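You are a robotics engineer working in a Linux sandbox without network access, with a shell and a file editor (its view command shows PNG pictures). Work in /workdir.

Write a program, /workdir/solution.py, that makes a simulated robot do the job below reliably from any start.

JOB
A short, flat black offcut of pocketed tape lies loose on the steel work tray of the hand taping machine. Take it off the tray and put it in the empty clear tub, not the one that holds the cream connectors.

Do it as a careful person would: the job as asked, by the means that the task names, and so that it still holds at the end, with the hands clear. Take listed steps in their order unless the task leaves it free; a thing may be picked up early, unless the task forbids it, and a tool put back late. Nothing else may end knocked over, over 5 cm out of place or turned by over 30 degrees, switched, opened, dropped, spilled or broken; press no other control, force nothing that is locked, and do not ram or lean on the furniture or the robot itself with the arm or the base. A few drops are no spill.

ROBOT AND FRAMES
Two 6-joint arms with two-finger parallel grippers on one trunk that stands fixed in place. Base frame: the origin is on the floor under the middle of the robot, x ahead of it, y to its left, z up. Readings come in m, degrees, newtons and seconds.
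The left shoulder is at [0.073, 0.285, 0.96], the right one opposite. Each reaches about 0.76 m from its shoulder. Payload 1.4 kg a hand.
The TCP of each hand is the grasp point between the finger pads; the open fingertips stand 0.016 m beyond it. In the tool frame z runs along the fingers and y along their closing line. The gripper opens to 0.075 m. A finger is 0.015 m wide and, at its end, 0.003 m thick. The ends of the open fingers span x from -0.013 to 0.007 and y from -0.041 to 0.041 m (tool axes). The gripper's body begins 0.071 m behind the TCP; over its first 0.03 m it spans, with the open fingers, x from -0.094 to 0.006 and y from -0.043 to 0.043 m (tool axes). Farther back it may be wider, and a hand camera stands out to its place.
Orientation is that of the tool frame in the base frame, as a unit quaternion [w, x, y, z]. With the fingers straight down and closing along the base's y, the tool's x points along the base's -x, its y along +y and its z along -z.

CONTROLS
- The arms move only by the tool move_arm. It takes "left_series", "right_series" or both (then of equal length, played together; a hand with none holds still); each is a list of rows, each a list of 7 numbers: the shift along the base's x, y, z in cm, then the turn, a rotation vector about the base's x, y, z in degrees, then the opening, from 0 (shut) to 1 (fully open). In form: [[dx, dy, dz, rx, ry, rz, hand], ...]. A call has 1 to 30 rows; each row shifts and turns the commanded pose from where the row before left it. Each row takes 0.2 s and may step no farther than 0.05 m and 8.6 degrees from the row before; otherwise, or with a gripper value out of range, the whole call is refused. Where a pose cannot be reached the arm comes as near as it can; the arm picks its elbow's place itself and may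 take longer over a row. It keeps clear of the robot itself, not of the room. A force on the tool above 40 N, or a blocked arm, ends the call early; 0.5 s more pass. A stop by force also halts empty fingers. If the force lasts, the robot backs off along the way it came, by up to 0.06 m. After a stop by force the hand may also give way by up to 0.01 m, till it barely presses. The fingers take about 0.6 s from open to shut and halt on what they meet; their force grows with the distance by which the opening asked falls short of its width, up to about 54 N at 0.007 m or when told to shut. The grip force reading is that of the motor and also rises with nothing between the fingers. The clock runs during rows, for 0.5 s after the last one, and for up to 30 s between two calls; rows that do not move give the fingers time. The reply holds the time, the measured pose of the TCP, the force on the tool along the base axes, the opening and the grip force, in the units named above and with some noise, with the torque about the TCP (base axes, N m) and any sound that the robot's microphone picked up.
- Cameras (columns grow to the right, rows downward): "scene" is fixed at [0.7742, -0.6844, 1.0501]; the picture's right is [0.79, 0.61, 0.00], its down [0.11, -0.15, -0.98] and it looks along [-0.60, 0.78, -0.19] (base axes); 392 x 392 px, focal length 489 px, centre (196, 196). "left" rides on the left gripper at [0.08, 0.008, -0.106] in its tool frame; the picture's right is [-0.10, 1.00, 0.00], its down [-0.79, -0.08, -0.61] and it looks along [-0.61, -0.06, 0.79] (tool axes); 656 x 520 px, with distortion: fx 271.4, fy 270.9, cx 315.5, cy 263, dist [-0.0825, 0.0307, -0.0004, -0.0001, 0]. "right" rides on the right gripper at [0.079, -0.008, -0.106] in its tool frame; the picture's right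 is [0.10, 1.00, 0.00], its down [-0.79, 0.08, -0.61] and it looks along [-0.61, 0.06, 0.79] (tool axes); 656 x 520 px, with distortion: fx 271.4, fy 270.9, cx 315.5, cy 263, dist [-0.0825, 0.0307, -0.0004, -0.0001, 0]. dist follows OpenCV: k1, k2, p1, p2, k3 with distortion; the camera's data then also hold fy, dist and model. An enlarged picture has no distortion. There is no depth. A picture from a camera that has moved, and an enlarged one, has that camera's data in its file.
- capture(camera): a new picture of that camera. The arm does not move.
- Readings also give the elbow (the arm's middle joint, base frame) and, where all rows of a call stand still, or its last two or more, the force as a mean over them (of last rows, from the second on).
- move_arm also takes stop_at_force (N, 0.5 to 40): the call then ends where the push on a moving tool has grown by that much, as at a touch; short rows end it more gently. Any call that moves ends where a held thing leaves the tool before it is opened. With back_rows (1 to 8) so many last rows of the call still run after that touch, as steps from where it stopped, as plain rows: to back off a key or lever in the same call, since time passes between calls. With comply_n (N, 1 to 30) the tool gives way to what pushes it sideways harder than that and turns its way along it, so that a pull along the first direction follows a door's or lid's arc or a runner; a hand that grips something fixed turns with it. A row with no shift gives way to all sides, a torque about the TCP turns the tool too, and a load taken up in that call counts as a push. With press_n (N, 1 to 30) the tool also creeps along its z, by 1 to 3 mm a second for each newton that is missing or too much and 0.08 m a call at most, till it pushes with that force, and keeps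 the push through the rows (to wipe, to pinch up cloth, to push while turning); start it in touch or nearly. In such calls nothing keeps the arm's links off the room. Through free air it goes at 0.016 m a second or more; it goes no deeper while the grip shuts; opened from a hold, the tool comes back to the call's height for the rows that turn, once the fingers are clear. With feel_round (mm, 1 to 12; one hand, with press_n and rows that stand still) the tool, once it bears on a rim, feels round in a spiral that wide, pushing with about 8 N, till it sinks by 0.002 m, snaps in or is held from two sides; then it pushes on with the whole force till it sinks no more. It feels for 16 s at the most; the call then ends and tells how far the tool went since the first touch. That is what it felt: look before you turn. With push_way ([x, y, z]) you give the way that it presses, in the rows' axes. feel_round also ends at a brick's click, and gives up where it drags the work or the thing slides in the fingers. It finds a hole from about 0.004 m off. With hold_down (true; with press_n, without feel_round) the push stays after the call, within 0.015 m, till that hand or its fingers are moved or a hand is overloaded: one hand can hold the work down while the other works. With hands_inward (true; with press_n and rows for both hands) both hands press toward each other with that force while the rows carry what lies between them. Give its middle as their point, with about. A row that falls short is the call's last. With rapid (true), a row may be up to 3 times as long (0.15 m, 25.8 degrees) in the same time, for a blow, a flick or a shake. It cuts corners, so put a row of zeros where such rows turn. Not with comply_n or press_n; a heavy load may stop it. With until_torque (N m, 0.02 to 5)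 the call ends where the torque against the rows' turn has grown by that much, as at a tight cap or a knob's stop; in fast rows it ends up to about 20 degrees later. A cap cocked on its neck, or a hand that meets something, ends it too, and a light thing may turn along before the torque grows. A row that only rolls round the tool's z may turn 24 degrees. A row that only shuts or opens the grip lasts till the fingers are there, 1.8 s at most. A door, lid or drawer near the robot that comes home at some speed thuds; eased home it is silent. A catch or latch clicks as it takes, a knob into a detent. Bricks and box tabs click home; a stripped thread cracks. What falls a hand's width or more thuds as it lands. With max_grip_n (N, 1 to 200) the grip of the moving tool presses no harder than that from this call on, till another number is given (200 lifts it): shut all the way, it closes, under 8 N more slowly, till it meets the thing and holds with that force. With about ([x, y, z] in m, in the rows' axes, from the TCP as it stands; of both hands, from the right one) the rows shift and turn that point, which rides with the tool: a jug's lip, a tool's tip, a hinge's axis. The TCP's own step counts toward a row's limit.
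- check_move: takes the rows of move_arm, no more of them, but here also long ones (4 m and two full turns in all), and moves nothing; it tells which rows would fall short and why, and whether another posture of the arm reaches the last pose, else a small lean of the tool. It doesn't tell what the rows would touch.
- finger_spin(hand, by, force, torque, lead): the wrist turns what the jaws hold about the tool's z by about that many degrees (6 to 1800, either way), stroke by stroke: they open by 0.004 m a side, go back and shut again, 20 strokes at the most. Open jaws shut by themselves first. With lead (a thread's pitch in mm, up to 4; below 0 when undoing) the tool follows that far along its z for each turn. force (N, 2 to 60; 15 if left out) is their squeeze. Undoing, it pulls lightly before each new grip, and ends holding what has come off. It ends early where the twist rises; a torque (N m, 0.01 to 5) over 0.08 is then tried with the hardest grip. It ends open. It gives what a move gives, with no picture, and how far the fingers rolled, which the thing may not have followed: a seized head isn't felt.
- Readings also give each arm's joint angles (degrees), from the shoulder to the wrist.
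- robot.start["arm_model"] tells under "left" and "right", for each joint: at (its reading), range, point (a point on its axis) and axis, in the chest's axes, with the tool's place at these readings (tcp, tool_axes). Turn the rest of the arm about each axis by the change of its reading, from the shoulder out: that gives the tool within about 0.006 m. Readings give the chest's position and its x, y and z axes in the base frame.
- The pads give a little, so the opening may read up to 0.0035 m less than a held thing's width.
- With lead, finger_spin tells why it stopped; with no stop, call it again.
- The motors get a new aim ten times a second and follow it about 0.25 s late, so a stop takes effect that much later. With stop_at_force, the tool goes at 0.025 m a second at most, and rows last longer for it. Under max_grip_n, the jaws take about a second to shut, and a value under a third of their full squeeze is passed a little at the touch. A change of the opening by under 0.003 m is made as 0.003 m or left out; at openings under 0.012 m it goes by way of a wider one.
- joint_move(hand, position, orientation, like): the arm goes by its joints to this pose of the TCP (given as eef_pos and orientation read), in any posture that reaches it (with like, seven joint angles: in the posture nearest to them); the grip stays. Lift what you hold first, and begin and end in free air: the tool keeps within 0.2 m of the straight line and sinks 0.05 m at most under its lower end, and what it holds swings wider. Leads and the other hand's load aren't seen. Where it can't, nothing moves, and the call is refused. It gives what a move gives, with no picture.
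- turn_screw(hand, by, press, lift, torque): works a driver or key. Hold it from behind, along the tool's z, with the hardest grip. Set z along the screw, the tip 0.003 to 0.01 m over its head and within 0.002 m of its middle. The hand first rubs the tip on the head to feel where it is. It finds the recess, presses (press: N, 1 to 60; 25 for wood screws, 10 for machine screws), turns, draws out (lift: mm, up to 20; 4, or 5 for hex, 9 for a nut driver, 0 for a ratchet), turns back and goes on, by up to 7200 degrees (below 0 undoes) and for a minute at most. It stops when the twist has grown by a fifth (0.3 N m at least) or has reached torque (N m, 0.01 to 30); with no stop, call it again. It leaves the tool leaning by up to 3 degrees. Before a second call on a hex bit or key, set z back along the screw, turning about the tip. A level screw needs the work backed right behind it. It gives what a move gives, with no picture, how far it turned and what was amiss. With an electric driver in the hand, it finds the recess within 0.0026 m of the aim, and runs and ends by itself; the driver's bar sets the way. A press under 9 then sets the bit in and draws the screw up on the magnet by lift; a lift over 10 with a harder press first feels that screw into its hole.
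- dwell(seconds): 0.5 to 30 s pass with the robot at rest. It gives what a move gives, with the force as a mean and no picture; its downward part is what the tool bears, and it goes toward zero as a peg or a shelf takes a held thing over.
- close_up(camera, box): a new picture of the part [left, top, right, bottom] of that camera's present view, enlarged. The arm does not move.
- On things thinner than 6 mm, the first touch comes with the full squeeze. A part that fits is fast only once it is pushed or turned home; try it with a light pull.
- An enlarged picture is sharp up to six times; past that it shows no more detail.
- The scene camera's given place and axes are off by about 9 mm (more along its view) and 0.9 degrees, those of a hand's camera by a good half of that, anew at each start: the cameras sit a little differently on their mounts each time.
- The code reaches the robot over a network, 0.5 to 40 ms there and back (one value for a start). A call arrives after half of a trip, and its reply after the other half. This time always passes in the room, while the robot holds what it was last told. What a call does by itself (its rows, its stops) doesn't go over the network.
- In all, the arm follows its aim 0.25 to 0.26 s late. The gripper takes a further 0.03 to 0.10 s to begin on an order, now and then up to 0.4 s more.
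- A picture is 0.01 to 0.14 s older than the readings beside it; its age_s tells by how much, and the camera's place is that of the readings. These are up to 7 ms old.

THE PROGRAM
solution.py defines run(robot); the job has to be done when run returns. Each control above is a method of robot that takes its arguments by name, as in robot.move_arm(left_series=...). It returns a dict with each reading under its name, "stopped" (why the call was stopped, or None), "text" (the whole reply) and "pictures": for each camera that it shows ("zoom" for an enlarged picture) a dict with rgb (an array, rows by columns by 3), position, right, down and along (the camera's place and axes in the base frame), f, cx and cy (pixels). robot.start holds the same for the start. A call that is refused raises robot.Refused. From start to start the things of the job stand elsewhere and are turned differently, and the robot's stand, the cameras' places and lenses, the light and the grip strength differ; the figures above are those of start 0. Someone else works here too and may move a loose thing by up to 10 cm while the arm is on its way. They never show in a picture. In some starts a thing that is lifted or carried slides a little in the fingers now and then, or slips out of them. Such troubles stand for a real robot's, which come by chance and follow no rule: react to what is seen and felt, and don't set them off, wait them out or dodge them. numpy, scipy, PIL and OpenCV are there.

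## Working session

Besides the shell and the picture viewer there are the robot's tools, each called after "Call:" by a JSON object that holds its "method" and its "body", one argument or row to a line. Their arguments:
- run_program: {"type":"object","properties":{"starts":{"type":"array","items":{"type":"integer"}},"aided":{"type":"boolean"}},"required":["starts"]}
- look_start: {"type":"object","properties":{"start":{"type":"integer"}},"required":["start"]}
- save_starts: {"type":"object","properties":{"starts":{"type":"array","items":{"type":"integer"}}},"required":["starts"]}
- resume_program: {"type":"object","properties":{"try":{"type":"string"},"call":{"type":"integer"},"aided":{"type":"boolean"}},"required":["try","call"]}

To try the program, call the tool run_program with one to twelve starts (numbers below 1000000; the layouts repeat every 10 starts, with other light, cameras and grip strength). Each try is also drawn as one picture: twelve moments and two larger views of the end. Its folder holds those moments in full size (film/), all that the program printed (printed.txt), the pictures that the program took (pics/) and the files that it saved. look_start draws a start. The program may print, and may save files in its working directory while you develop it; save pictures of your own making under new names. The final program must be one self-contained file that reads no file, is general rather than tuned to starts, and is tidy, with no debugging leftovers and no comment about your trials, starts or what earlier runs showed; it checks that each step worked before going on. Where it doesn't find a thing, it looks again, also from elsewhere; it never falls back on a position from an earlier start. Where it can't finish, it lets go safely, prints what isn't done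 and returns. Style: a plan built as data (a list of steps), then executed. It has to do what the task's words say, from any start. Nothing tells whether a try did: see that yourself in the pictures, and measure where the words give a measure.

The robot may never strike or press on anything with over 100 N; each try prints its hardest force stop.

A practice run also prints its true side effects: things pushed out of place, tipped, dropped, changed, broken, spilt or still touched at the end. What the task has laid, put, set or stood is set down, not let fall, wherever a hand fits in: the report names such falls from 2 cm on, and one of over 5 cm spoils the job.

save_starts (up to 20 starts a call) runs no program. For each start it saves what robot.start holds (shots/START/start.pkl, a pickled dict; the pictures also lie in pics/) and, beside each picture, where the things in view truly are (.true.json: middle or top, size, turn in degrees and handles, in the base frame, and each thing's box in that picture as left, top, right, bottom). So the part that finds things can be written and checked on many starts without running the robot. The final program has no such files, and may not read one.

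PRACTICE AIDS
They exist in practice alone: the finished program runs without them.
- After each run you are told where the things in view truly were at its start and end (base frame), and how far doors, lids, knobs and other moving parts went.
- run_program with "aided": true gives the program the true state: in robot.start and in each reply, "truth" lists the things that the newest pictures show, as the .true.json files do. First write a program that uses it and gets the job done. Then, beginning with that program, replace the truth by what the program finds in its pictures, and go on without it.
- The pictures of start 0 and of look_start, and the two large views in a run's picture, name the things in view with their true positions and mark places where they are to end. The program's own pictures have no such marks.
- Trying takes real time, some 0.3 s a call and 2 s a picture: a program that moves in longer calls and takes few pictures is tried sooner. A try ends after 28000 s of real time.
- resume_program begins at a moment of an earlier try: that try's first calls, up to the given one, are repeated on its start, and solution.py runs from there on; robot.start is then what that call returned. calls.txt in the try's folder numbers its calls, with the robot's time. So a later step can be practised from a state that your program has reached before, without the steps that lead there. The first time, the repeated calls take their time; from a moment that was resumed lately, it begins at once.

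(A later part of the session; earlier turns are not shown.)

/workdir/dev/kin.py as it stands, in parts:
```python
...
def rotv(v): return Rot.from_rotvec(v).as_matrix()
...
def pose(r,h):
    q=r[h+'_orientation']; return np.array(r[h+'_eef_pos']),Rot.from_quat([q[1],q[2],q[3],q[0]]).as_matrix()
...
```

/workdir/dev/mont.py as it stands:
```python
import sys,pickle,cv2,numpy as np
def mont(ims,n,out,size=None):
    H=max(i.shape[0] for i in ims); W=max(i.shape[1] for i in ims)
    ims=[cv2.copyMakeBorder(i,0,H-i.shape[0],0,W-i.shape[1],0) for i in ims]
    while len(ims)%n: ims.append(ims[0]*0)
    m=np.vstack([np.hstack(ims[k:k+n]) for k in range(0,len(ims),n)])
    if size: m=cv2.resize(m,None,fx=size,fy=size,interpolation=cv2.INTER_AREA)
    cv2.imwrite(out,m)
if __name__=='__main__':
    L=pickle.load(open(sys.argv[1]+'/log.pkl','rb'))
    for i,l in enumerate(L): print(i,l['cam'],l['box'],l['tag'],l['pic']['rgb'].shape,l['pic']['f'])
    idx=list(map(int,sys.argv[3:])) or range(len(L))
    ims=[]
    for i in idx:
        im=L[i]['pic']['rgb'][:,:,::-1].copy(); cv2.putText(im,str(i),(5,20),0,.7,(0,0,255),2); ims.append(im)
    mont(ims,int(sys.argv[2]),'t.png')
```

Call:
{"method": "run_program", "body": {
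  "starts": [0,2,3,5,8,9],
  "aided": true
}}

```text
start 0: the program ran to its end; ended at 25 s after 26 calls; force stops 0; side effects: none; picture: runs/007_start0/film.png
truly, at the start (base frame, m): tape sample middle [0.38, -0.175, 0.739], turned -73.0 degrees; near hand taper reject tub middle [0.492, -0.16, 0.766], turned 96.0 degrees; bent-pin connector middle [0.418, 0.045, 0.747], turned -83.0 degrees; bent-pin connector middle [0.418, 0.083, 0.747], turned -84.0 degrees; near hand taper feed button middle [0.198, -0.09, 0.718], slid to -0.0 (shut 0.0, open 0.004); connector middle [0.413, 0.124, 0.747], turned -84.0 degrees; connector feed tub middle [0.44, 0.105, 0.758], turned -86.0 degrees; bent-pin connector middle [0.469, 0.048, 0.747], turned -95.0 degrees; connector middle [0.411, 0.163, 0.747], turned -77.0 degrees; bent-pin connector middle [0.466, 0.087, 0.747], turned -91.0 degrees; connector middle [0.462, 0.128, 0.747], turned -86.0 degrees; connector middle [0.461, 0.166, 0.747], turned -77.0 degrees
truly, at the end (base frame, m): tape sample middle [0.38, -0.175, 0.739], turned -73.0 degrees; near hand taper reject tub middle [0.492, -0.16, 0.766], turned 96.0 degrees; bent-pin connector middle [0.418, 0.045, 0.747], turned -83.0 degrees; bent-pin connector middle [0.469, 0.048, 0.747], turned -95.0 degrees; bent-pin connector middle [0.418, 0.083, 0.747], turned -84.0 degrees; near hand taper feed button middle [0.198, -0.09, 0.718], slid to -0.0 (shut 0.0, open 0.004); bent-pin connector middle [0.466, 0.087, 0.747], turned -91.0 degrees; connector feed tub middle [0.44, 0.105, 0.758], turned -86.0 degrees; connector middle [0.413, 0.124, 0.747], turned -84.0 degrees; connector middle [0.411, 0.163, 0.747], turned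 -77.0 degrees; connector middle [0.462, 0.128, 0.747], turned -86.0 degrees; connector middle [0.461, 0.166, 0.747], turned -77.0 degrees; near hand taper sealing head middle [0.28, 0.58, 0.774], slid to -0.0 (shut 0.0, open 0.011)
truly, parts that move: near hand taper feed button slides from 0 (shut) to 4 (open) mm: -0 at the start, -0 to -0 on the way, -0 at the end; near hand taper sealing head slides from 0 (shut) to 11 (open) mm: -0 at the start, -0 to -0 on the way, -0 at the end
left t 2.8 pos [0.2229 0.2518 0.9997] err [ 2.9  1.8 -0.3] [ 0.1146  0.     -0.1146] None [1.6, -2.4, 1.9] [13.2, -12.8, 0.0, 111.4, 81.4, 90.1, 13.1] 0.0749 0.0
right t 4.7 pos [ 0.371  -0.1608  0.9523] err [-1.  -0.8  2.3] [ 0.3438 -0.3438 -0.2292] None [-4.9, -2.2, -1.1] [21.3, 24.0, 0.0, 81.7, 73.9, 89.7, 21.5] 0.0749 0.1
right t 8.6 pos [ 0.4124 -0.1983  0.9247] err [ 0.4  1.7 -5.3] [0.1505 1.0712 0.7999] None [3.4, 1.1, -0.4] [9.1, 22.4, 0.0, 90.4, 68.3, 89.6, 88.3] 0.0749 0.0
right t 10.4 pos [ 0.3806 -0.1761  0.841 ] err [ 0.6 -1.1  1. ] [ 0.2385  0.092  -0.8095] None [4.2, 0.5, -1.7] [16.1, 22.4, 0.0, 109.7, 47.9, 94.7, 89.8] 0.0451 0.0
right t 11.8 pos [ 0.3882 -0.1738  0.8066] err [ 8.2  1.2 16.6] [ 0.29   -2.4912 -0.0353] None [-2.0, 0.2, 8.7] [16.5, 25.9, 0.0, 113.5, 38.0, 95.4, 89.4] 0.0448 0.0
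right t 13.7 pos [ 0.3689 -0.1791  0.859 ] err [-11.1  -4.1 -21. ] [-0.6874  2.3815  0.3224] None [-0.2, 0.0, -2.4] [16.3, 20.4, 0.0, 107.9, 54.0, 95.1, 89.0] 0.0451 0.0
right t 15.8 pos [ 0.4759 -0.1847  0.8973] err [3.9 5.3 7.3] [ 0.6244 -1.3154 -0.0523] None [-5.8, -1.3, -1.5] [11.5, 36.7, 0.0, 74.0, 67.2, 94.7, 81.6] 0.0749 0.1
right t 17.9 pos [ 0.4926 -0.1614  0.8542] err [ 0.6 -1.4  4.2] [ 0.3637 -0.159  -0.6816] None [-1.4, -1.7, 0.5] [21.4, 40.7, 0.0, 77.5, 55.1, 114.0, 74.7] 0.0245 0.0
right t 20.1 pos [ 0.4393 -0.1622  0.9194] err [ -2.7  -2.2 -10.6] [-1.0692  0.8796  0.4545] None [-0.5, 0.8, -1.8] [15.9, 38.9, 0.0, 66.2, 76.0, 90.8, 45.3] 0.0749 0.0
right t 24.5 pos [ 0.3942 -0.1291  0.9326] err [2.2 0.9 2.6] [0.3284 0.9293 0.0497] None [3.1, 1.9, 1.3] [31.0, 31.9, 0.0, 74.5, 74.2, 89.2, -39.1] 0.0749 0.0

start 2: the program ran to its end; ended at 25 s after 26 calls; force stops 0; side effects: none; picture: runs/007_start2/film.png
truly, at the start (base frame, m): tape sample middle [0.445, -0.024, 0.739], turned -64.0 degrees; near hand taper reject tub middle [0.58, 0.024, 0.766], turned 101.0 degrees; near hand taper feed button middle [0.248, -0.04, 0.718], slid to -0.0 (shut 0.0, open 0.004); bent-pin connector middle [0.468, 0.189, 0.747], turned -83.0 degrees; bent-pin connector middle [0.468, 0.227, 0.747], turned -84.0 degrees; connector middle [0.463, 0.268, 0.747], turned -84.0 degrees; connector feed tub middle [0.49, 0.249, 0.758], turned -86.0 degrees; connector middle [0.461, 0.307, 0.747], turned -77.0 degrees; bent-pin connector middle [0.519, 0.192, 0.747], turned -95.0 degrees; bent-pin connector middle [0.516, 0.231, 0.747], turned -91.0 degrees; connector middle [0.512, 0.272, 0.747], turned -86.0 degrees; connector middle [0.511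, 0.31, 0.747], turned -77.0 degrees
truly, at the end (base frame, m): tape sample middle [0.445, -0.024, 0.739], turned -64.0 degrees; near hand taper reject tub middle [0.58, 0.024, 0.766], turned 101.0 degrees; bent-pin connector middle [0.468, 0.189, 0.747], turned -83.0 degrees; bent-pin connector middle [0.519, 0.192, 0.747], turned -95.0 degrees; bent-pin connector middle [0.468, 0.227, 0.747], turned -84.0 degrees; bent-pin connector middle [0.516, 0.231, 0.747], turned -91.0 degrees; connector feed tub middle [0.49, 0.249, 0.758], turned -86.0 degrees; connector middle [0.463, 0.268, 0.747], turned -84.0 degrees; connector middle [0.512, 0.272, 0.747], turned -86.0 degrees; connector middle [0.461, 0.307, 0.747], turned -77.0 degrees; near hand taper feed button middle [0.248, -0.04, 0.718], slid to -0.0 (shut 0.0, open 0.004); connector middle [0.511, 0.31, 0.747], turned -77.0 degrees
truly, parts that move: near hand taper feed button slides from 0 (shut) to 4 (open) mm: -0 at the start, -0 to -0 on the way, -0 at the end
left t 2.0 pos [0.2189 0.2491 1.0013] err [-1.1 -0.9  1.3] [0.     0.1146 0.2292] None [0.7, -1.2, 1.2] [14.1, -13.5, 0.0, 111.6, 82.0, 90.0, 14.2] 0.075 0.1
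right t 4.8 pos [0.4599 0.0236 0.9518] err [-0.1 -0.4  1.8] [-0.0698 -0.1699  0.0904] None [4.2, 2.0, 1.9] [35.8, 53.0, 0.0, 34.1, 74.7, 89.2, 35.9] 0.075 0.0
right t 8.7 pos [ 0.4991 -0.0141  0.93  ] err [-0.9  1.9  0. ] [ 0.228  -0.4337  0.1515] None [-3.4, -0.1, -1.0] [28.3, 54.6, 0.0, 36.8, 82.1, 89.5, 108.2] 0.075 0.0
right t 10.7 pos [ 0.4449 -0.0285  0.8337] err [-0.1 -4.5 -6.3] [-0.3307  1.1316 -0.694 ] None [4.7, 3.4, -0.3] [31.5, 50.9, 0.0, 64.2, 66.5, 94.7, 96.2] 0.045 0.0
right t 12.2 pos [ 0.4488 -0.0211  0.8026] err [ 3.8  2.9 12.6] [ 0.676  -1.1003  0.0818] None [-0.6, -1.2, 1.9] [32.2, 52.4, 0.0, 68.8, 58.1, 95.0, 96.1] 0.045 0.0
right t 13.8 pos [ 0.4405 -0.0268  0.8634] err [ -4.5  -2.8 -16.6] [-0.855   1.2125  0.1198] None [1.5, -0.4, -2.5] [32.1, 49.4, 0.0, 60.0, 72.6, 95.0, 96.1] 0.045 0.0
right t 15.8 pos [ 0.5614 -0.0017  0.9048] err [ 1.4  4.3 14.8] [-0.0004 -1.4485  0.3762] None [-5.9, -2.3, -0.9] [27.8, 61.3, 0.0, 31.8, 68.2, 94.6, 97.4] 0.075 0.2
right t 17.9 pos [0.5792 0.021  0.85  ] err [-0.8 -3.   0. ] [ 0.5391  0.4563 -0.8844] None [-5.3, -4.7, 0.6] [34.8, 68.4, 0.0, 31.4, 56.8, 115.6, 84.1] 0.0241 0.0
right t 20.2 pos [0.5308 0.026  0.9171] err [  0.8   2.  -12.9] [-0.5404  0.0641  0.3071] None [6.4, 4.7, 1.7] [30.5, 60.0, 0.0, 31.6, 64.8, 88.7, 60.4] 0.0747 0.1
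right t 24.7 pos [0.4816 0.0537 0.9369] err [ 1.6 -0.3  6.9] [ 0.4517  0.4679 -0.0128] None [4.5, 3.8, 1.1] [42.2, 60.2, 0.0, 24.9, 71.0, 90.3, -27.8] 0.0747 0.0

start 3: the program ran to its end; ended at 20 s after 23 calls; force stops 0; side effects: none; picture: runs/007_start3/film.png
truly, at the start (base frame, m): tape sample middle [0.432, -0.013, 0.739], turned 59.0 degrees; near hand taper reject tub middle [0.575, -0.046, 0.766], turned -93.0 degrees; near hand taper feed button middle [0.248, -0.04, 0.718], slid to -0.0 (shut 0.0, open 0.004); bent-pin connector middle [0.468, 0.119, 0.747], turned -83.0 degrees; bent-pin connector middle [0.468, 0.157, 0.747], turned -84.0 degrees; connector middle [0.463, 0.198, 0.747], turned -84.0 degrees; connector feed tub middle [0.49, 0.179, 0.758], turned -86.0 degrees; connector middle [0.461, 0.237, 0.747], turned -77.0 degrees; bent-pin connector middle [0.519, 0.122, 0.747], turned -95.0 degrees; bent-pin connector middle [0.516, 0.161, 0.747], turned -91.0 degrees; connector middle [0.512, 0.202, 0.747], turned -86.0 degrees; connector middle [0.511, 0.24, 0.747], turned -77.0 degrees
truly, at the end (base frame, m): tape sample middle [0.432, -0.013, 0.739], turned 59.0 degrees; near hand taper reject tub middle [0.575, -0.046, 0.766], turned -93.0 degrees; bent-pin connector middle [0.468, 0.119, 0.747], turned -83.0 degrees; bent-pin connector middle [0.519, 0.122, 0.747], turned -95.0 degrees; bent-pin connector middle [0.468, 0.157, 0.747], turned -84.0 degrees; bent-pin connector middle [0.516, 0.161, 0.747], turned -91.0 degrees; connector feed tub middle [0.49, 0.179, 0.758], turned -86.0 degrees; connector middle [0.463, 0.198, 0.747], turned -84.0 degrees; connector middle [0.512, 0.202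, 0.747], turned -86.0 degrees; near hand taper feed button middle [0.248, -0.04, 0.718], slid to -0.0 (shut 0.0, open 0.004); connector middle [0.461, 0.237, 0.747], turned -77.0 degrees; connector middle [0.511, 0.24, 0.747], turned -77.0 degrees
truly, parts that move: near hand taper feed button slides from 0 (shut) to 4 (open) mm: -0 at the start, -0 to -0 on the way, -0 at the end
left t 2.1 pos [0.2193 0.2509 1.0028] err [-0.7  0.9  2.8] [ 0.3438 -0.2292 -0.1146] None [3.1, -1.8, 2.0] [13.9, -13.6, 0.0, 111.3, 82.2, 90.4, 13.8] 0.075 0.0
right t 4.9 pos [ 0.4547 -0.0461  0.9532] err [-0.3 -0.1  3.2] [ 0.3    -0.3379 -0.1094] None [-6.6, -3.7, -2.2] [29.9, 50.9, 0.0, 36.7, 83.0, 89.5, 30.0] 0.075 0.0
right t 8.7 pos [ 0.4943 -0.0866  0.9209] err [-0.7 -0.6 -9.1] [-0.1396  1.082   0.5596] None [2.3, 1.1, -0.5] [20.9, 47.5, 0.0, 51.2, 79.4, 89.5, 100.3] 0.075 0.1
UNREACHABLE [ 0.432 -0.013  0.84 ] [ 34.41    24.5458 130.9103 -12.8392  89.8327 115.    ]
UNREACHABLE [ 0.432 -0.013  0.79 ] [ 34.41    34.8618 131.744  -23.9889  89.8327 115.    ]
UNREACHABLE [ 0.432 -0.013  0.88 ] [ 34.41    17.4799 128.5295  -3.3925  89.8327 115.    ]
right t 11.2 pos [ 0.5556 -0.0742  0.9009] err [ 0.6  1.8 10.9] [ 1.2148 -0.8782 -0.77  ] None [-11.7, -4.0, -2.1] [21.0, 62.6, 0.0, 27.7, 79.6, 93.8, 91.9] 0.075 0.1
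right t 13.0 pos [ 0.5759 -0.0461  0.853 ] err [ 0.9 -0.1  3. ] [-0.3531 -0.0656  0.2454] None [-2.7, -2.0, 0.2] [29.5, 66.9, 0.0, 31.3, 68.0, 116.0, 92.3] 0.0244 0.0
right t 15.4 pos [ 0.5239 -0.0464  0.9141] err [ -1.1  -0.4 -15.9] [-0.9725  0.335  -0.2369] None [1.4, 0.7, -0.6] [24.7, 59.7, 0.0, 30.2, 75.8, 89.7, 54.8] 0.075 0.0
right t 19.8 pos [ 0.4745 -0.0182  0.9384] err [-0.5 -2.2  8.4] [ 0.6975  0.2779 -0.2411] None [-2.3, -1.3, -0.1] [36.8, 62.9, 0.0, 17.3, 87.7, 89.8, -32.7] 0.075 0.1

start 5: the program ran to its end; ended at 20 s after 23 calls; force stops 0; side effects: none; picture: runs/007_start5/film.png
truly, at the start (base frame, m): tape sample middle [0.464, -0.087, 0.739], turned -105.0 degrees; near hand taper reject tub middle [0.579, -0.079, 0.766], turned -101.0 degrees; near hand taper feed button middle [0.248, -0.04, 0.718], slid to -0.0 (shut 0.0, open 0.004); bent-pin connector middle [0.468, 0.114, 0.747], turned -83.0 degrees; bent-pin connector middle [0.468, 0.152, 0.747], turned -84.0 degrees; connector middle [0.463, 0.193, 0.747], turned -84.0 degrees; connector feed tub middle [0.49, 0.174, 0.758], turned -86.0 degrees; bent-pin connector middle [0.519, 0.117, 0.747], turned -95.0 degrees; connector middle [0.461, 0.232, 0.747], turned -77.0 degrees; bent-pin connector middle [0.516, 0.156, 0.747], turned -91.0 degrees; connector middle [0.512, 0.197, 0.747], turned -86.0 degrees; connector middle [0.511, 0.235, 0.747], turned -77.0 degrees
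truly, at the end (base frame, m): tape sample middle [0.464, -0.087, 0.739], turned -105.0 degrees; near hand taper reject tub middle [0.579, -0.079, 0.766], turned -101.0 degrees; bent-pin connector middle [0.519, 0.117, 0.747], turned -95.0 degrees; bent-pin connector middle [0.468, 0.114, 0.747], turned -83.0 degrees; bent-pin connector middle [0.516, 0.156, 0.747], turned -91.0 degrees; bent-pin connector middle [0.468, 0.152, 0.747], turned -84.0 degrees; connector feed tub middle [0.49, 0.174, 0.758], turned -86.0 degrees; connector middle [0.512, 0.197, 0.747], turned -86.0 degrees; connector middle [0.463, 0.193, 0.747], turned -84.0 degrees; connector middle [0.511, 0.235, 0.747], turned -77.0 degrees; connector middle [0.461, 0.232, 0.747], turned -77.0 degrees; near hand taper feed button middle [0.248, -0.04, 0.718], slid to -0.0 (shut 0.0, open 0.004)
truly, parts that move: near hand taper feed button slides from 0 (shut) to 4 (open) mm: -0 at the start, -0 to -0 on the way, -0 at the end
left t 2.4 pos [0.2222 0.25   1.0015] err [2.2 0.  1.5] [ 0.6875 -0.3438  0.1146] None [1.8, -1.5, 1.1] [14.2, -13.1, 0.0, 111.2, 81.7, 90.8, 14.3] 0.075 0.0
right t 5.0 pos [ 0.4565 -0.0795  0.9534] err [-2.5 -0.5  3.4] [ 0.3215 -0.6335  0.343 ] None [-6.5, -4.2, -3.3] [26.4, 44.2, 0.0, 48.7, 77.4, 89.5, 26.1] 0.075 0.0
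right t 8.8 pos [ 0.504  -0.1147  0.9316] err [5.  4.3 1.6] [ 0.9063 -1.0597  0.3888] None [-6.4, -1.8, -1.3] [17.2, 49.0, 0.0, 46.1, 83.7, 89.5, 96.9] 0.075 0.0
UNREACHABLE [ 0.464 -0.087  0.84 ] [ 23.8178  22.5455 131.4687 -12.7422  91.161  115.    ]
UNREACHABLE [ 0.464 -0.087  0.79 ] [ 23.8178  32.7768 132.6852 -24.19    91.161  115.    ]
UNREACHABLE [ 0.464 -0.087  0.88 ] [ 23.8178  15.6346 128.7836  -3.1463  91.161  115.    ]
right t 10.8 pos [ 0.5568 -0.1115  0.8898] err [-2.2 -2.5 -0.2] [ 0.2434  0.7963 -1.059 ] None [-9.8, -2.8, -2.0] [17.4, 59.1, 0.0, 36.7, 75.9, 94.2, 88.5] 0.075 0.1
right t 12.6 pos [ 0.5761 -0.0806  0.85  ] err [-2.9 -1.6  0. ] [-0.2037  1.2191  0.2342] None [-6.4, -5.0, 0.4] [26.2, 64.3, 0.0, 36.4, 68.7, 115.3, 97.7] 0.0242 0.0
right t 15.3 pos [ 0.5299 -0.0772  0.9191] err [  0.9   1.8 -10.9] [-0.6569  0.1722 -0.4675] None [-2.0, 0.2, -1.5] [21.4, 55.2, 0.0, 37.7, 72.5, 89.7, 51.8] 0.0748 0.1
right t 19.7 pos [ 0.5148 -0.0284  0.9414] err [35.8 20.6 11.4] [ 6.41   -7.6016 -0.2676] None [-5.7, -4.2, -4.9] [33.5, 60.2, 0.0, 22.7, 78.1, 89.4, -36.0] 0.0748 0.1

start 8: the program ran to its end; ended at 25 s after 26 calls; force stops 0; side effects: none; picture: runs/007_start8/film.png
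truly, at the start (base frame, m): tape sample middle [0.462, -0.065, 0.739], turned -77.0 degrees; near hand taper reject tub middle [0.575, 0.023, 0.766], turned -93.0 degrees; near hand taper feed button middle [0.248, -0.04, 0.718], slid to -0.0 (shut 0.0, open 0.004); bent-pin connector middle [0.468, 0.188, 0.747], turned -83.0 degrees; bent-pin connector middle [0.468, 0.226, 0.747], turned -84.0 degrees; connector middle [0.463, 0.267, 0.747], turned -84.0 degrees; connector feed tub middle [0.49, 0.248, 0.758], turned -86.0 degrees; bent-pin connector middle [0.519, 0.191, 0.747], turned -95.0 degrees; bent-pin connector middle [0.516, 0.23, 0.747], turned -91.0 degrees; connector middle [0.461, 0.306, 0.747], turned -77.0 degrees; connector middle [0.512, 0.271, 0.747], turned -86.0 degrees; connector middle [0.511, 0.309, 0.747], turned -77.0 degrees
truly, at the end (base frame, m): tape sample middle [0.462, -0.065, 0.739], turned -77.0 degrees; near hand taper reject tub middle [0.575, 0.023, 0.766], turned -93.0 degrees; bent-pin connector middle [0.468, 0.188, 0.747], turned -83.0 degrees; bent-pin connector middle [0.519, 0.191, 0.747], turned -95.0 degrees; bent-pin connector middle [0.468, 0.226, 0.747], turned -84.0 degrees; bent-pin connector middle [0.516, 0.23, 0.747], turned -91.0 degrees; connector feed tub middle [0.49, 0.248, 0.758], turned -86.0 degrees; connector middle [0.463, 0.267, 0.747], turned -84.0 degrees; connector middle [0.512, 0.271, 0.747], turned -86.0 degrees; connector middle [0.461, 0.306, 0.747], turned -77.0 degrees; connector middle [0.511, 0.309, 0.747], turned -77.0 degrees; near hand taper feed button middle [0.248, -0.04, 0.718], slid to -0.0 (shut 0.0, open 0.004)
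truly, parts that move: near hand taper feed button slides from 0 (shut) to 4 (open) mm: -0 at the start, -0 to -0 on the way, -0 at the end
left t 2.1 pos [0.2188 0.2483 1.0024] err [-1.2 -1.7  2.4] [0.3438 0.3438 0.1146] None [0.9, -2.0, 1.8] [14.4, -13.1, 0.0, 111.1, 82.3, 90.2, 14.5] 0.0749 0.1
right t 4.9 pos [0.4534 0.0202 0.9537] err [-1.6 -2.8  3.7] [-0.0204  0.0044  0.1139] None [-6.3, -4.4, -2.5] [35.9, 49.9, 0.0, 39.5, 72.6, 89.0, 35.9] 0.0749 0.1
right t 8.7 pos [ 0.496  -0.0124  0.9321] err [1.  4.6 2.1] [ 0.3025 -0.6901  0.397 ] None [-1.0, -0.8, 0.8] [28.7, 53.3, 0.0, 38.8, 81.2, 89.5, 108.2] 0.0749 0.1
right t 10.8 pos [ 0.4585 -0.0637  0.8288] err [ -3.5   1.3 -11.2] [-0.4552  1.3811 -0.7947] None [5.7, 3.0, -0.8] [27.1, 48.6, 0.0, 69.4, 64.7, 94.7, 104.9] 0.0451 0.0
right t 12.2 pos [ 0.467  -0.0646  0.803 ] err [ 5.   0.4 13. ] [ 0.691  -1.5591 -0.0853] None [0.1, 0.2, 2.0] [26.6, 49.1, 0.0, 74.7, 55.6, 94.9, 103.8] 0.0451 0.0
right t 13.7 pos [ 0.4595 -0.0677  0.8644] err [ -2.5  -2.7 -15.6] [-0.8079  1.5539  0.3408] None [-0.9, 0.0, -1.7] [26.7, 47.0, 0.0, 64.0, 71.9, 95.0, 103.4] 0.0451 0.0
right t 16.3 pos [ 0.5559 -0.0113  0.8932] err [ 0.9 -4.3  3.2] [-0.0975 -0.2373 -0.6619] None [6.7, 4.1, -1.8] [27.1, 66.7, 0.0, 22.6, 76.3, 94.4, 97.8] 0.0749 0.0
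right t 18.1 pos [0.5754 0.0253 0.8589] err [0.4 2.3 8.9] [ 0.8766 -0.5455  0.9015] None [-10.8, -7.8, -1.8] [35.2, 66.5, 0.0, 33.3, 58.7, 115.3, 98.1] 0.0242 0.0
right t 20.5 pos [0.522  0.0253 0.9141] err [ -3.    2.3 -15.9] [-1.5164  0.8463 -0.3038] None [0.3, 0.3, -1.8] [31.0, 57.7, 0.0, 36.4, 63.6, 89.4, 61.3] 0.0749 0.0
right t 24.9 pos [0.4776 0.052  0.94  ] err [ 2.6 -1.  10. ] [0.8251 1.2796 0.2554] None [0.3, -0.1, -0.2] [42.0, 59.0, 0.0, 26.3, 71.2, 89.2, -27.7] 0.0749 0.1

start 9: the program ran to its end; ended at 25 s after 26 calls; force stops 0; side effects: none; picture: runs/007_start9/film.png
truly, at the start (base frame, m): tape sample middle [0.371, -0.092, 0.739], turned -72.0 degrees; near hand taper reject tub middle [0.516, -0.057, 0.766], turned -108.0 degrees; bent-pin connector middle [0.418, 0.142, 0.747], turned -83.0 degrees; bent-pin connector middle [0.418, 0.18, 0.747], turned -84.0 degrees; near hand taper feed button middle [0.198, -0.09, 0.718], slid to -0.0 (shut 0.0, open 0.004); connector middle [0.413, 0.221, 0.747], turned -84.0 degrees; bent-pin connector middle [0.469, 0.145, 0.747], turned -95.0 degrees; connector feed tub middle [0.44, 0.202, 0.758], turned -86.0 degrees; bent-pin connector middle [0.466, 0.184, 0.747], turned -91.0 degrees; connector middle [0.411, 0.26, 0.747], turned -77.0 degrees; connector middle [0.462, 0.225, 0.747], turned -86.0 degrees; connector middle [0.461, 0.263, 0.747], turned -77.0 degrees
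truly, at the end (base frame, m): tape sample middle [0.397, -0.151, 0.739], turned -72.0 degrees; near hand taper reject tub middle [0.516, -0.057, 0.766], turned -108.0 degrees; bent-pin connector middle [0.418, 0.142, 0.747], turned -83.0 degrees; bent-pin connector middle [0.469, 0.145, 0.747], turned -95.0 degrees; bent-pin connector middle [0.418, 0.18, 0.747], turned -84.0 degrees; bent-pin connector middle [0.466, 0.184, 0.747], turned -91.0 degrees; connector feed tub middle [0.44, 0.202, 0.758], turned -86.0 degrees; connector middle [0.411, 0.26, 0.747], turned -77.0 degrees; connector middle [0.413, 0.221, 0.747], turned -84.0 degrees; near hand taper feed button middle [0.198, -0.09, 0.718], slid to -0.0 (shut 0.0, open 0.004); connector middle [0.462, 0.225, 0.747], turned -86.0 degrees; connector middle [0.461, 0.263, 0.747], turned -77.0 degrees
truly, parts that move: near hand taper feed button slides from 0 (shut) to 4 (open) mm: -0 at the start, -0 to -0 on the way, -0 at the end
left t 2.3 pos [0.2227 0.249  0.9988] err [ 2.7 -1.  -1.2] [-0.2292 -0.1146 -0.1146] None [1.7, -1.5, 1.8] [13.7, -12.9, 0.0, 111.7, 81.0, 89.8, 13.6] 0.075 0.2
right t 4.7 pos [ 0.3952 -0.0575  0.9546] err [-0.8 -0.5  4.6] [ 0.1895 -0.3185 -0.0009] None [-5.7, -4.6, -2.1] [32.5, 38.9, 0.0, 57.8, 79.9, 89.9, 32.6] 0.075 0.2
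right t 8.5 pos [ 0.4358 -0.0963  0.9211] err [-0.2  0.7 -8.9] [0.1645 0.9092 0.5503] None [5.4, 3.1, 1.1] [22.5, 34.0, 0.0, 73.8, 73.0, 89.6, 102.0] 0.075 0.0
right t 10.4 pos [ 0.3707 -0.092   0.8417] err [-0.3  0.   1.7] [-0.0031  0.0169 -0.8229] None [0.6, -0.6, -0.7] [29.4, 27.2, 0.0, 102.2, 51.6, 94.8, 102.3] 0.045 0.0
right t 11.8 pos [ 0.3745 -0.0897  0.7991] err [3.5 2.3 9.1] [ 0.6755 -1.1648 -0.2838] None [-0.2, 0.3, 1.9] [29.4, 31.7, 0.0, 106.5, 41.5, 94.9, 101.7] 0.045 0.0
right t 13.4 pos [ 0.366  -0.0955  0.8671] err [ -5.   -3.5 -12.9] [-0.6065  1.1937  0.1068] None [0.0, 0.1, -1.3] [29.3, 25.1, 0.0, 99.2, 58.0, 94.9, 101.2] 0.045 0.0
right t 16.1 pos [ 0.4985 -0.0842  0.899 ] err [2.5 2.8 9. ] [ 0.2481 -1.0456  0.0907] None [-8.1, -3.7, -2.0] [22.8, 53.4, 0.0, 44.7, 81.2, 95.1, 92.7] 0.075 0.0
right t 17.9 pos [ 0.5181 -0.0583  0.8512] err [ 2.1 -1.3  1.2] [0.4485 0.1166 0.4017] None [-6.2, -4.4, -0.9] [30.9, 65.9, 0.0, 31.8, 84.7, 113.4, 110.2] 0.0242 0.1
right t 20.7 pos [ 0.4636 -0.0558  0.9188] err [ -2.4   1.2 -11.2] [-1.2674  0.3935 -0.094 ] None [5.5, 4.2, 0.8] [26.9, 50.3, 0.0, 46.2, 78.5, 90.6, 57.0] 0.075 0.1
right t 25.1 pos [ 0.4175 -0.029   0.9415] err [ 1.5 -2.  11.5] [ 0.9351  0.2565 -0.4338] None [-6.4, -4.7, -2.0] [39.7, 51.6, 0.0, 38.3, 86.7, 89.2, -29.8] 0.075 0.1
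```

```bash
cd /workdir; python3 dev/mont.py runs/007_start2 3 0 2 4 6 8 10 12 13 15 | wc -l
```

```text
16
```

View /workdir/t.png

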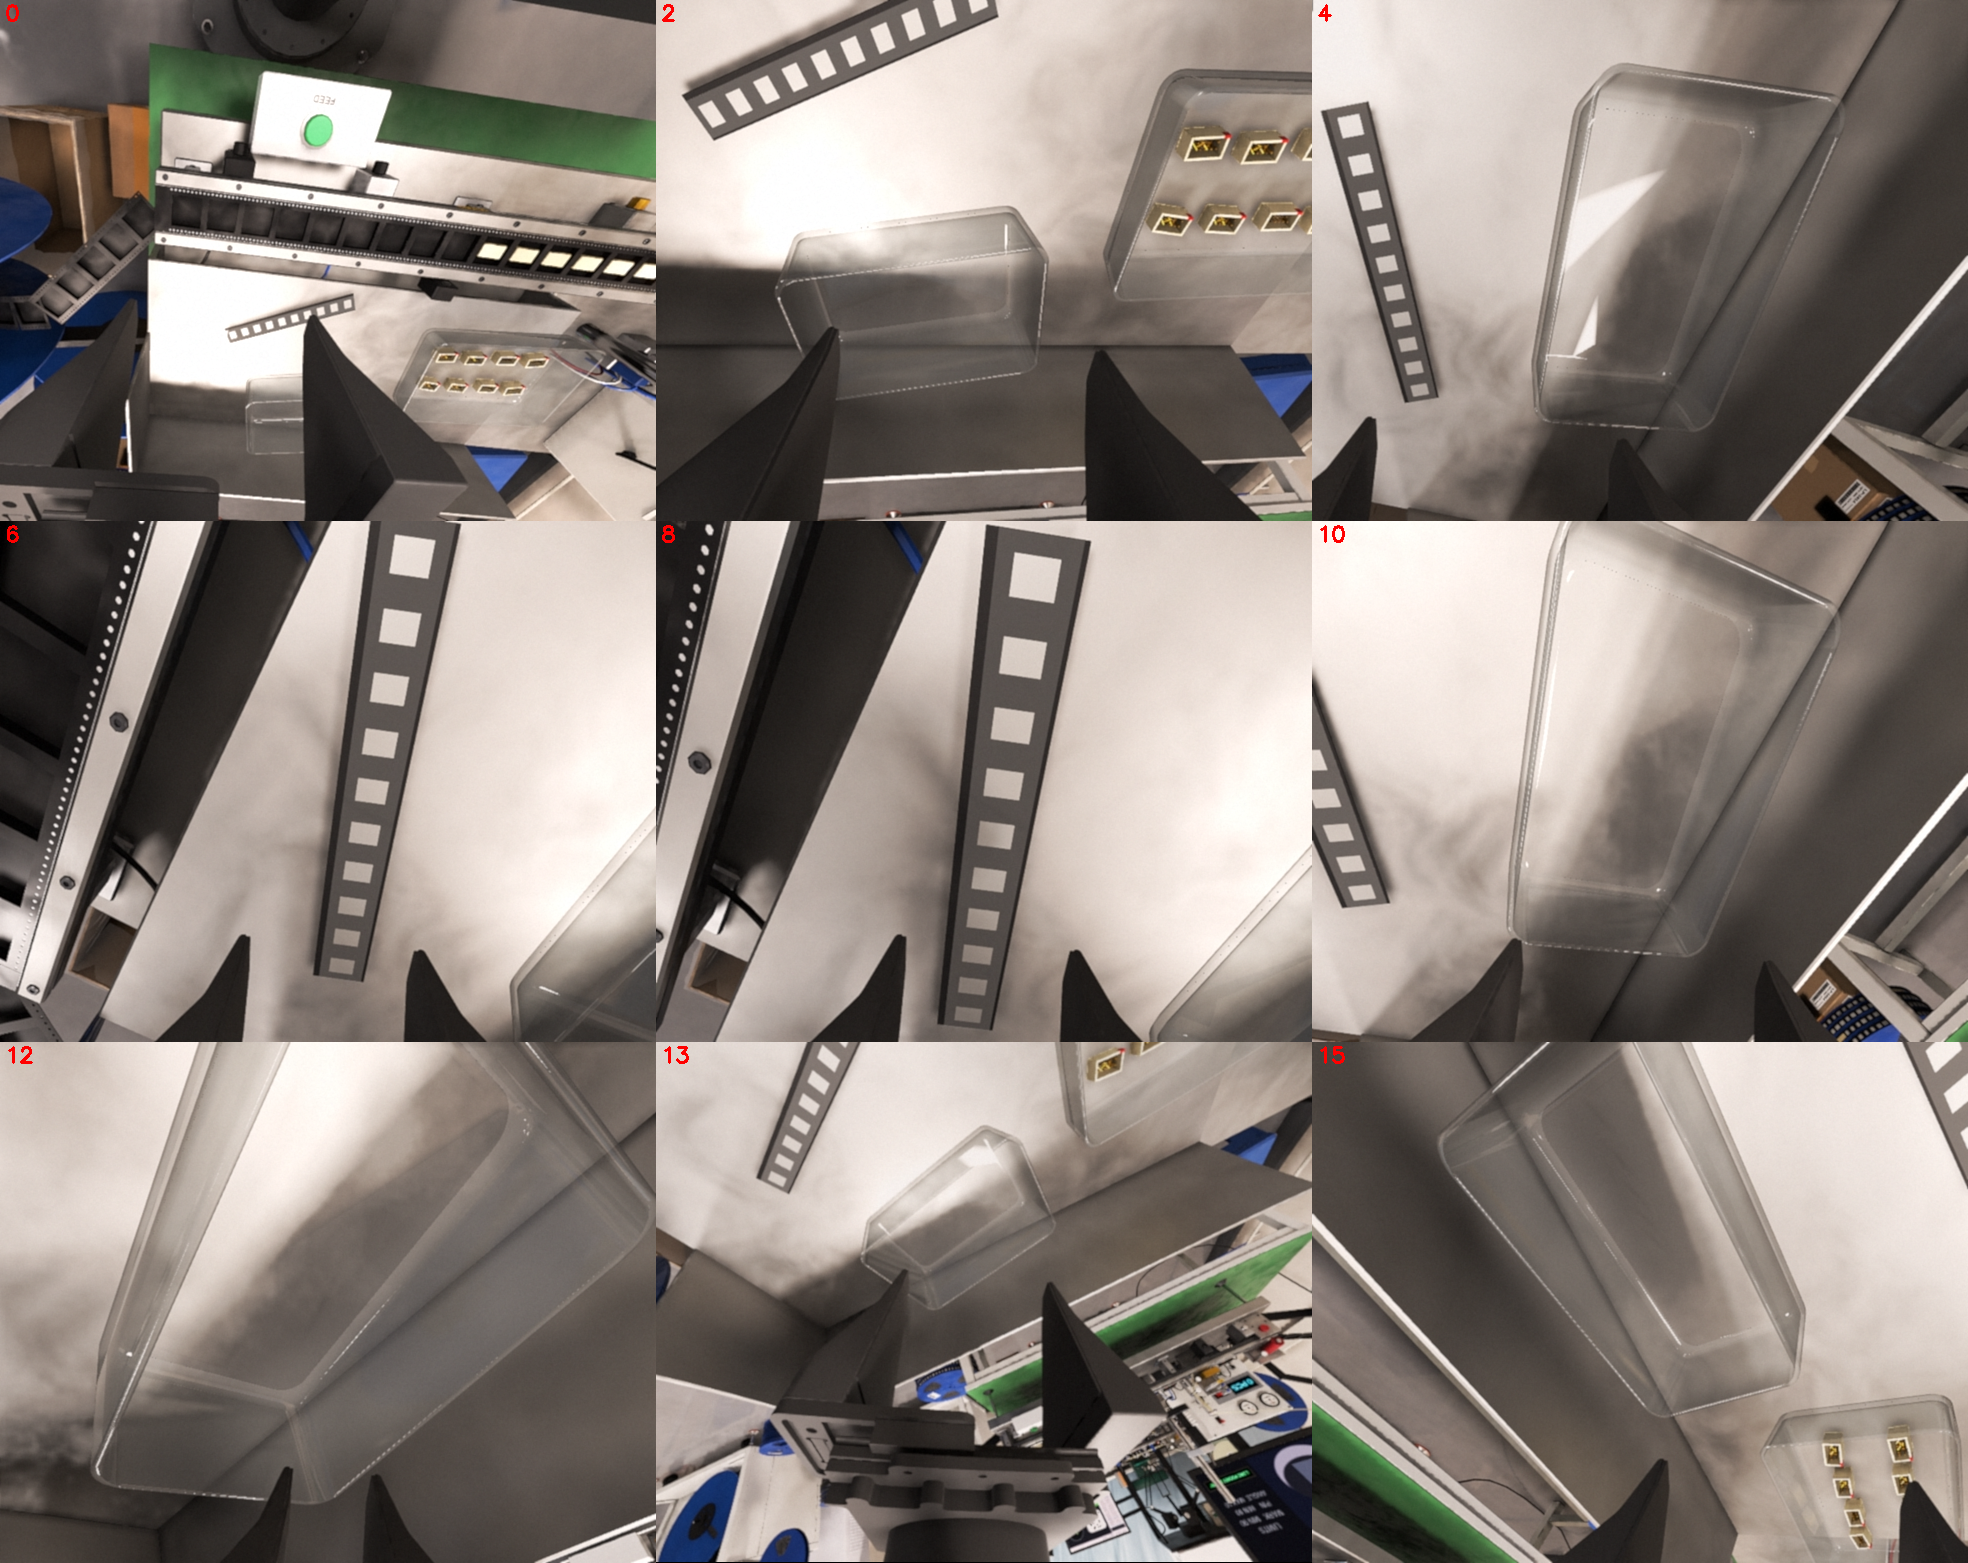

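```bash
cd /workdir; cat > dev/vis0.py <<'E'
import numpy as np, cv2, pickle, json
from scipy.spatial.transform import Rotation as Rot
from scipy.optimize import least_squares
from kin import *
class View:
    def __init__(s,pic,tool=None):
        s.rgb=np.asarray(pic['rgb']); s.grey=cv2.cvtColor(s.rgb,cv2.COLOR_RGB2GRAY).astype(np.float32)
        s.K=np.array([[pic['f'],0,pic['cx']],[0,pic.get('fy',pic['f']),pic['cy']],[0,0,1.]]); s.dist=np.array(pic.get('dist',np.zeros(5)),float)
        u,_,vt=np.linalg.svd(np.array([pic['right'],pic['down'],pic['along']]).T); s.R=u@vt; s.t=np.array(pic['position'],float)
        s.tool=tool
    def project(s,X):
        c=(np.asarray(X,float)-s.t)@s.R; z=np.maximum(c[...,2],1e-3); x=c[...,0]/z; y=c[...,1]/z
        r=x*x+y*y; k=1+r*(s.dist[0]+r*s.dist[1])
        return np.stack([s.K[0,0]*x*k+s.K[0,2]-.5,s.K[1,1]*y*k+s.K[1,2]-.5],-1)
    def rays(s,uv):
        n=cv2.undistortPoints(np.asarray(uv,float).reshape(-1,1,2)+.5,s.K,s.dist).reshape(-1,2)
        return np.c_[n,np.ones(len(n))]@s.R.T
    def on_plane(s,uv,z):
        d=s.rays(uv); return s.t+d*((z-s.t[2])/d[:,2])[:,None]
    def turn(s,w,about):
        Q=rotv(w); s.R=Q@s.R; s.t=about+Q@(s.t-about)
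    def gripper_mask(s,width):
        p,R=s.tool; m=np.zeros(s.grey.shape,np.uint8); g=width/2
        parts=[[(x,sg*y,z) for x,z,y0,y1 in [(.009,.019,g-.003,g+.006),(-.008,.019,g-.003,g+.006),(.009,-.062,g-.003,g+.029),(-.06,-.032,g-.003,g+.029),(-.096,-.062,g-.003,g+.029)] for y in(y0,y1)] for sg in(-1,1)]
        parts.append([(x,y,z) for x in(.009,-.096) for y in(-.048,.048) for z in(-.052,-.1)]); parts.append([(x,y,z) for x in(-.012,-.08) for y in(-.034,.034) for z in(-.09,-.16)])
        for P in parts: cv2.fillConvexPoly(m,cv2.convexHull(np.clip(s.project(np.array(P)@R.T+p),-3000,3000).astype(np.int32)),1)
        return m
LSD=cv2.createLineSegmentDetector()
def manhattan(v,mask):
    seg=LSD.detect(v.grey.astype(np.uint8))[0].reshape(-1,4); L=np.hypot(*(seg[:,:2]-seg[:,2:]).T)
    mid=((seg[:,:2]+seg[:,2:])/2).astype(int); k=(L>14)&(cv2.dilate(mask,np.ones((9,9)))[mid[:,1],mid[:,0]]==0); seg=seg[k]; L=L[k]
    a=v.rays(seg[:,:2]); b=v.rays(seg[:,2:]); a/=np.linalg.norm(a,axis=1)[:,None]; b/=np.linalg.norm(b,axis=1)[:,None]
    n=np.cross(a,b); n/=np.linalg.norm(n,axis=1)[:,None]; w=np.minimum(L,120)
    g=np.radians(np.arange(-9,9.1,1.)); W=np.stack(np.meshgrid(g,g,g),-1).reshape(-1,3)
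    e=np.abs(np.einsum('kij,nj->kni',Rot.from_rotvec(W).as_matrix(),n)).min(2)
    sc=(np.exp(-(e/np.radians(1.))**2)*w).sum(1)*np.exp(-.5*(np.linalg.norm(W,axis=1)/np.radians(20))**2); x=W[sc.argmax()]
    for s_ in(1.,.5):
        o=least_squares(lambda x:np.abs(n@rotv(x).T).min(1)*np.sqrt(w/50),x,loss='arctan',f_scale=np.radians(s_)); x=o.x
    e=np.abs(n@rotv(x).T); inl=e.min(1)<np.radians(.7)
    return x,[int(w[inl&(e.argmin(1)==k)].sum()) for k in range(3)],int(w.sum())
def rectify(v,z,x0,x1,y0,y1,res=.001):
    a,b=np.meshgrid(np.arange(x0,x1,res),np.arange(y0,y1,res),indexing='ij')
    uv=v.project(np.stack([a,b,0*a+z],-1)).astype(np.float32)
    return cv2.remap(v.rgb,uv[...,0],uv[...,1],cv2.INTER_CUBIC)
E
python3 - <<'E'
import sys; sys.path.insert(0,'dev')
from vis0 import *
np.set_printoptions(precision=1,suppress=True)
for run in ['007_start0','007_start2','007_start8','007_start9']:
    print(run)
    for i,l in enumerate(pickle.load(open(f'runs/{run}/log.pkl','rb'))):
        if l['box'] is not None and i: continue
        v=View(l['pic'],pose(l['read'],'right')); x,s,tot=manhattan(v,v.gripper_mask(l['read']['right_width']))
        print(i,'base',np.degrees(x),'tool',np.degrees(v.tool[1].T@x),s,tot,l['read']['right_joint angles'])
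for i in range(20):
    s=pickle.load(open(f'shots/{i}/start.pkl','rb')); o=[]
    for h in('right','left'):
        v=View(s['pictures'][h],pose(s,h)); x,sc,tot=manhattan(v,v.gripper_mask(.075)); o+=[np.degrees(x),sc,tot]
    print(i,*o)
E
```

```text
007_start0
0 base [-1.6  4.6 -2.3] tool [1.6 4.6 2.4] [2124, 4001, 433] 12301 [8.3, 2.6, 0.0, 100.0, 76.6, 89.5, 8.4]
1 base [-2.6  4.4 -2.3] tool [2.7 4.3 2.4] [1379, 3900, 535] 11875 [21.3, 24.0, 0.0, 81.7, 73.9, 89.7, 21.5]
3 base [-1.3  5.3 -1.9] tool [ 5.4 -0.3  2. ] [1058, 2227, 844] 8591 [9.1, 22.4, 0.0, 90.4, 68.3, 89.6, 88.3]
5 base [-1.7  5.2 -2.3] tool [ 5.7 -0.2  1.9] [1224, 2203, 1070] 9497 [16.1, 22.4, 0.0, 109.7, 47.9, 94.7, 89.8]
7 base [-1.8  5.2 -2.3] tool [ 5.7 -0.3  1.8] [1068, 2066, 588] 8644 [16.5, 25.9, 0.0, 113.5, 38.0, 95.4, 89.4]
9 base [-1.4  5.2 -2. ] tool [5.5 0.4 1.6] [869, 1978, 954] 9227 [11.5, 36.7, 0.0, 74.0, 67.2, 94.7, 81.6]
11 base [-1.6  4.3 -8.2] tool [7.5 1.2 5.6] [1256, 1297, 696] 9807 [21.4, 40.7, 0.0, 77.5, 55.1, 114.0, 74.7]
13 base [-2.3  5.1 -2.1] tool [4.5 3.3 2. ] [661, 2369, 381] 8780 [15.9, 38.9, 0.0, 66.2, 76.0, 90.8, 45.3]
14 base [-3.2  3.4 -2.5] tool [-2.1  4.1  2.5] [1190, 3486, 447] 8699 [31.0, 31.9, 0.0, 74.5, 74.2, 89.2, -39.1]
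007_start2
0 base [-1.7  2.   1. ] tool [ 1.6  2.  -1. ] [1232, 3707, 146] 9832 [31.7, 16.5, 0.0, 83.7, 79.3, 90.3, 31.6]
1 base [-2.3  2.1  1.1] tool [ 2.   2.4 -1.2] [1432, 1464, 485] 7955 [35.8, 53.0, 0.0, 34.1, 74.7, 89.2, 35.9]
3 base [-1.5  3.1  1.4] tool [ 3.4 -0.8 -1.4] [484, 2459, 829] 8440 [28.3, 54.6, 0.0, 36.8, 82.1, 89.5, 108.2]
5 base [-1.5  2.9  1. ] tool [ 3.2 -0.1 -1.3] [1065, 1983, 739] 8969 [31.5, 50.9, 0.0, 64.2, 66.5, 94.7, 96.2]
7 base [-0.8  2.6  0.9] tool [ 2.6  0.4 -1.1] [1090, 1414, 441] 8500 [32.2, 52.4, 0.0, 68.8, 58.1, 95.0, 96.1]
9 base [-1.9  3.2  1.6] tool [ 3.6 -0.1 -1.8] [229, 3098, 421] 9702 [27.8, 61.3, 0.0, 31.8, 68.2, 94.6, 97.4]
11 base [-2.5  3.1  1.5] tool [ 2.9  0.6 -3. ] [360, 1798, 394] 7167 [34.8, 68.4, 0.0, 31.4, 56.8, 115.6, 84.1]
13 base [-2.2  2.5  1.4] tool [ 2.8  1.6 -1.5] [497, 2524, 664] 8593 [30.5, 60.0, 0.0, 31.6, 64.8, 88.7, 60.4]
14 base [-2.2  1.9  1.2] tool [-1.5  2.4 -1.3] [1061, 3738, 523] 9651 [42.2, 60.2, 0.0, 24.9, 71.0, 90.3, -27.8]
007_start8
0 base [-1.2 -2.4 -2.9] tool [ 1.2 -2.4  2.9] [1439, 4150, 227] 11072 [27.5, 10.0, 0.0, 85.0, 85.0, 89.5, 27.3]
1 base [-0.7 -1.5 -3.3] tool [ 1.4 -2.1  2.7] [1456, 1640, 562] 8860 [35.9, 49.9, 0.0, 39.5, 72.6, 89.0, 35.9]
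3 base [-1.1 -1.5 -2.8] tool [-1.4 -1.6  2.5] [717, 3084, 805] 9236 [28.7, 53.3, 0.0, 38.8, 81.2, 89.5, 108.2]
5 base [-1.6 -2.  -2.6] tool [-1.4 -1.9  2.7] [711, 1964, 864] 9111 [27.1, 48.6, 0.0, 69.4, 64.7, 94.7, 104.9]
7 base [-1.3 -1.8 -2.8] tool [-1.2 -1.7  2.8] [818, 1957, 639] 8048 [26.6, 49.1, 0.0, 74.7, 55.6, 94.9, 103.8]
9 base [-0.6 -1.9 -3.2] tool [-1.5 -2.   2.9] [184, 3561, 554] 10015 [27.1, 66.7, 0.0, 22.6, 76.3, 94.4, 97.8]
11 base [ 0.5 -2.  -0.3] tool [-1.8 -0.6  0.8] [774, 2281, 415] 8654 [35.2, 66.5, 0.0, 33.3, 58.7, 115.3, 98.1]
13 base [-0.5 -0.9 -3.3] tool [ 0.5 -2.1  2.7] [528, 3145, 777] 9754 [31.0, 57.7, 0.0, 36.4, 63.6, 89.4, 61.3]
14 base [ 0.  -1.2 -3.5] tool [2.3 0.1 2.8] [1060, 4235, 820] 9814 [42.0, 59.0, 0.0, 26.3, 71.2, 89.2, -27.7]
007_start9
0 base [0.1 0.2 2.7] tool [-0.1  0.2 -2.7] [1907, 3864, 437] 11811 [12.3, 8.0, 0.0, 94.3, 77.5, 89.7, 12.3]
1 base [-0.6  0.3  2.6] tool [ 0.4  0.4 -2.7] [1817, 2435, 478] 10639 [32.5, 38.9, 0.0, 57.8, 79.9, 89.9, 32.6]
3 base [-0.3  0.5  2.9] tool [ 0.6 -0.2 -2.9] [427, 2406, 1026] 8390 [22.5, 34.0, 0.0, 73.8, 73.0, 89.6, 102.0]
5 base [-0.5  1.   2.5] tool [ 0.8 -0.2 -2.6] [863, 2695, 803] 9323 [29.4, 27.2, 0.0, 102.2, 51.6, 94.8, 102.3]
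7 base [-0.5  0.6  2.6] tool [ 0.5 -0.3 -2.7] [1080, 2951, 256] 8975 [29.4, 31.7, 0.0, 106.5, 41.5, 94.9, 101.7]
9 base [-0.4  0.9  2.8] tool [ 0.8 -0.  -2.8] [574, 2814, 406] 10016 [22.8, 53.4, 0.0, 44.7, 81.2, 95.1, 92.7]
11 base [-0.7  1.8  2.5] tool [ 0.8 -0.  -3. ] [901, 2046, 997] 10243 [30.9, 65.9, 0.0, 31.8, 84.7, 113.4, 110.2]
13 base [-0.7  0.6  2.9] tool [ 0.7  0.3 -2.9] [632, 3246, 533] 10336 [26.9, 50.3, 0.0, 46.2, 78.5, 90.6, 57.0]
14 base [-0.5  0.1  2.6] tool [-0.1  0.5 -2.6] [693, 3736, 545] 8776 [39.7, 51.6, 0.0, 38.3, 86.7, 89.2, -29.8]
0 [-1.3  4.7 -2.4] [1628, 3622, 649] 10938 [ 0.8 -1.9  1.1] [1020, 4086, 541] 12139
1 [ 1.  -0.1 -1.3] [1985, 2248, 662] 10495 [-0.5  1.4 -5.2] [662, 4433, 617] 10253
2 [-1.4  2.1  0.9] [1004, 2972, 204] 8804 [ 0.9 -0.6  1.2] [1352, 3736, 531] 11324
3 [ 0.4  0.  -2.5] [1067, 2942, 396] 9366 [0.6 0.5 2.3] [1071, 4506, 750] 11505
4 [-1.3 -2.8  0.2] [1824, 3017, 555] 10777 [-1.4 -0.7  1.8] [988, 3674, 866] 11096
5 [-2.6  2.   0.3] [1337, 2289, 527] 9052 [0.3 1.1 5.2] [900, 3723, 630] 9967
6 [ 1.4 -1.2 -0.2] [1807, 2815, 495] 10396 [ 2.4 -2.  -5.4] [1076, 3919, 914] 10875
7 [ 1.6 -0.  -2.7] [985, 3389, 316] 10897 [ 0.3  2.4 -2.2] [1427, 4651, 1135] 12968
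8 [-1.5 -2.5 -2.8] [1110, 2963, 175] 9616 [1.4 0.3 0.1] [755, 3258, 600] 10089
9 [0.2 0.  2.6] [1566, 2993, 406] 10756 [-2.2  3.4 -1.1] [326, 4664, 727] 10448
10 [ 0.   4.6 -2.7] [1375, 3179, 336] 9136 [ 0.7 -1.9  0.9] [912, 3980, 553] 11343
11 [ 0.1  0.3 -1.6] [1029, 3041, 339] 10893 [-0.3  0.7 -5.3] [994, 4338, 654] 10805
12 [-1.   2.2  1.5] [1183, 2992, 234] 9628 [ 0.5 -0.6  1.2] [1126, 3703, 1010] 11863
13 [ 0.1 -0.3 -2.5] [1320, 3159, 447] 10362 [-0.5  1.1  2.1] [1575, 4152, 679] 11092
14 [-0.7 -3.   0.4] [1631, 2684, 302] 9842 [-1.6 -0.5  1.8] [905, 3460, 854] 9892
15 [-2.5  2.5 -0.1] [1830, 2984, 371] 10245 [0.7 0.9 4.8] [989, 3933, 924] 10822
16 [ 1.6 -0.6 -0.9] [1385, 3194, 595] 10565 [ 2.3 -2.  -5.2] [847, 4051, 986] 11165
17 [ 2.  -0.2 -2.5] [1568, 2944, 544] 11511 [ 0.5  2.1 -2.3] [986, 4153, 901] 11374
18 [-1.4 -2.5 -2.9] [1185, 2964, 252] 9902 [ 1.4  0.1 -0.9] [1277, 3781, 952] 11327
19 [ 0.4 -0.4  2.2] [1451, 2798, 757] 10669 [-2.1  2.8 -1.4] [1053, 4340, 762] 11792
```

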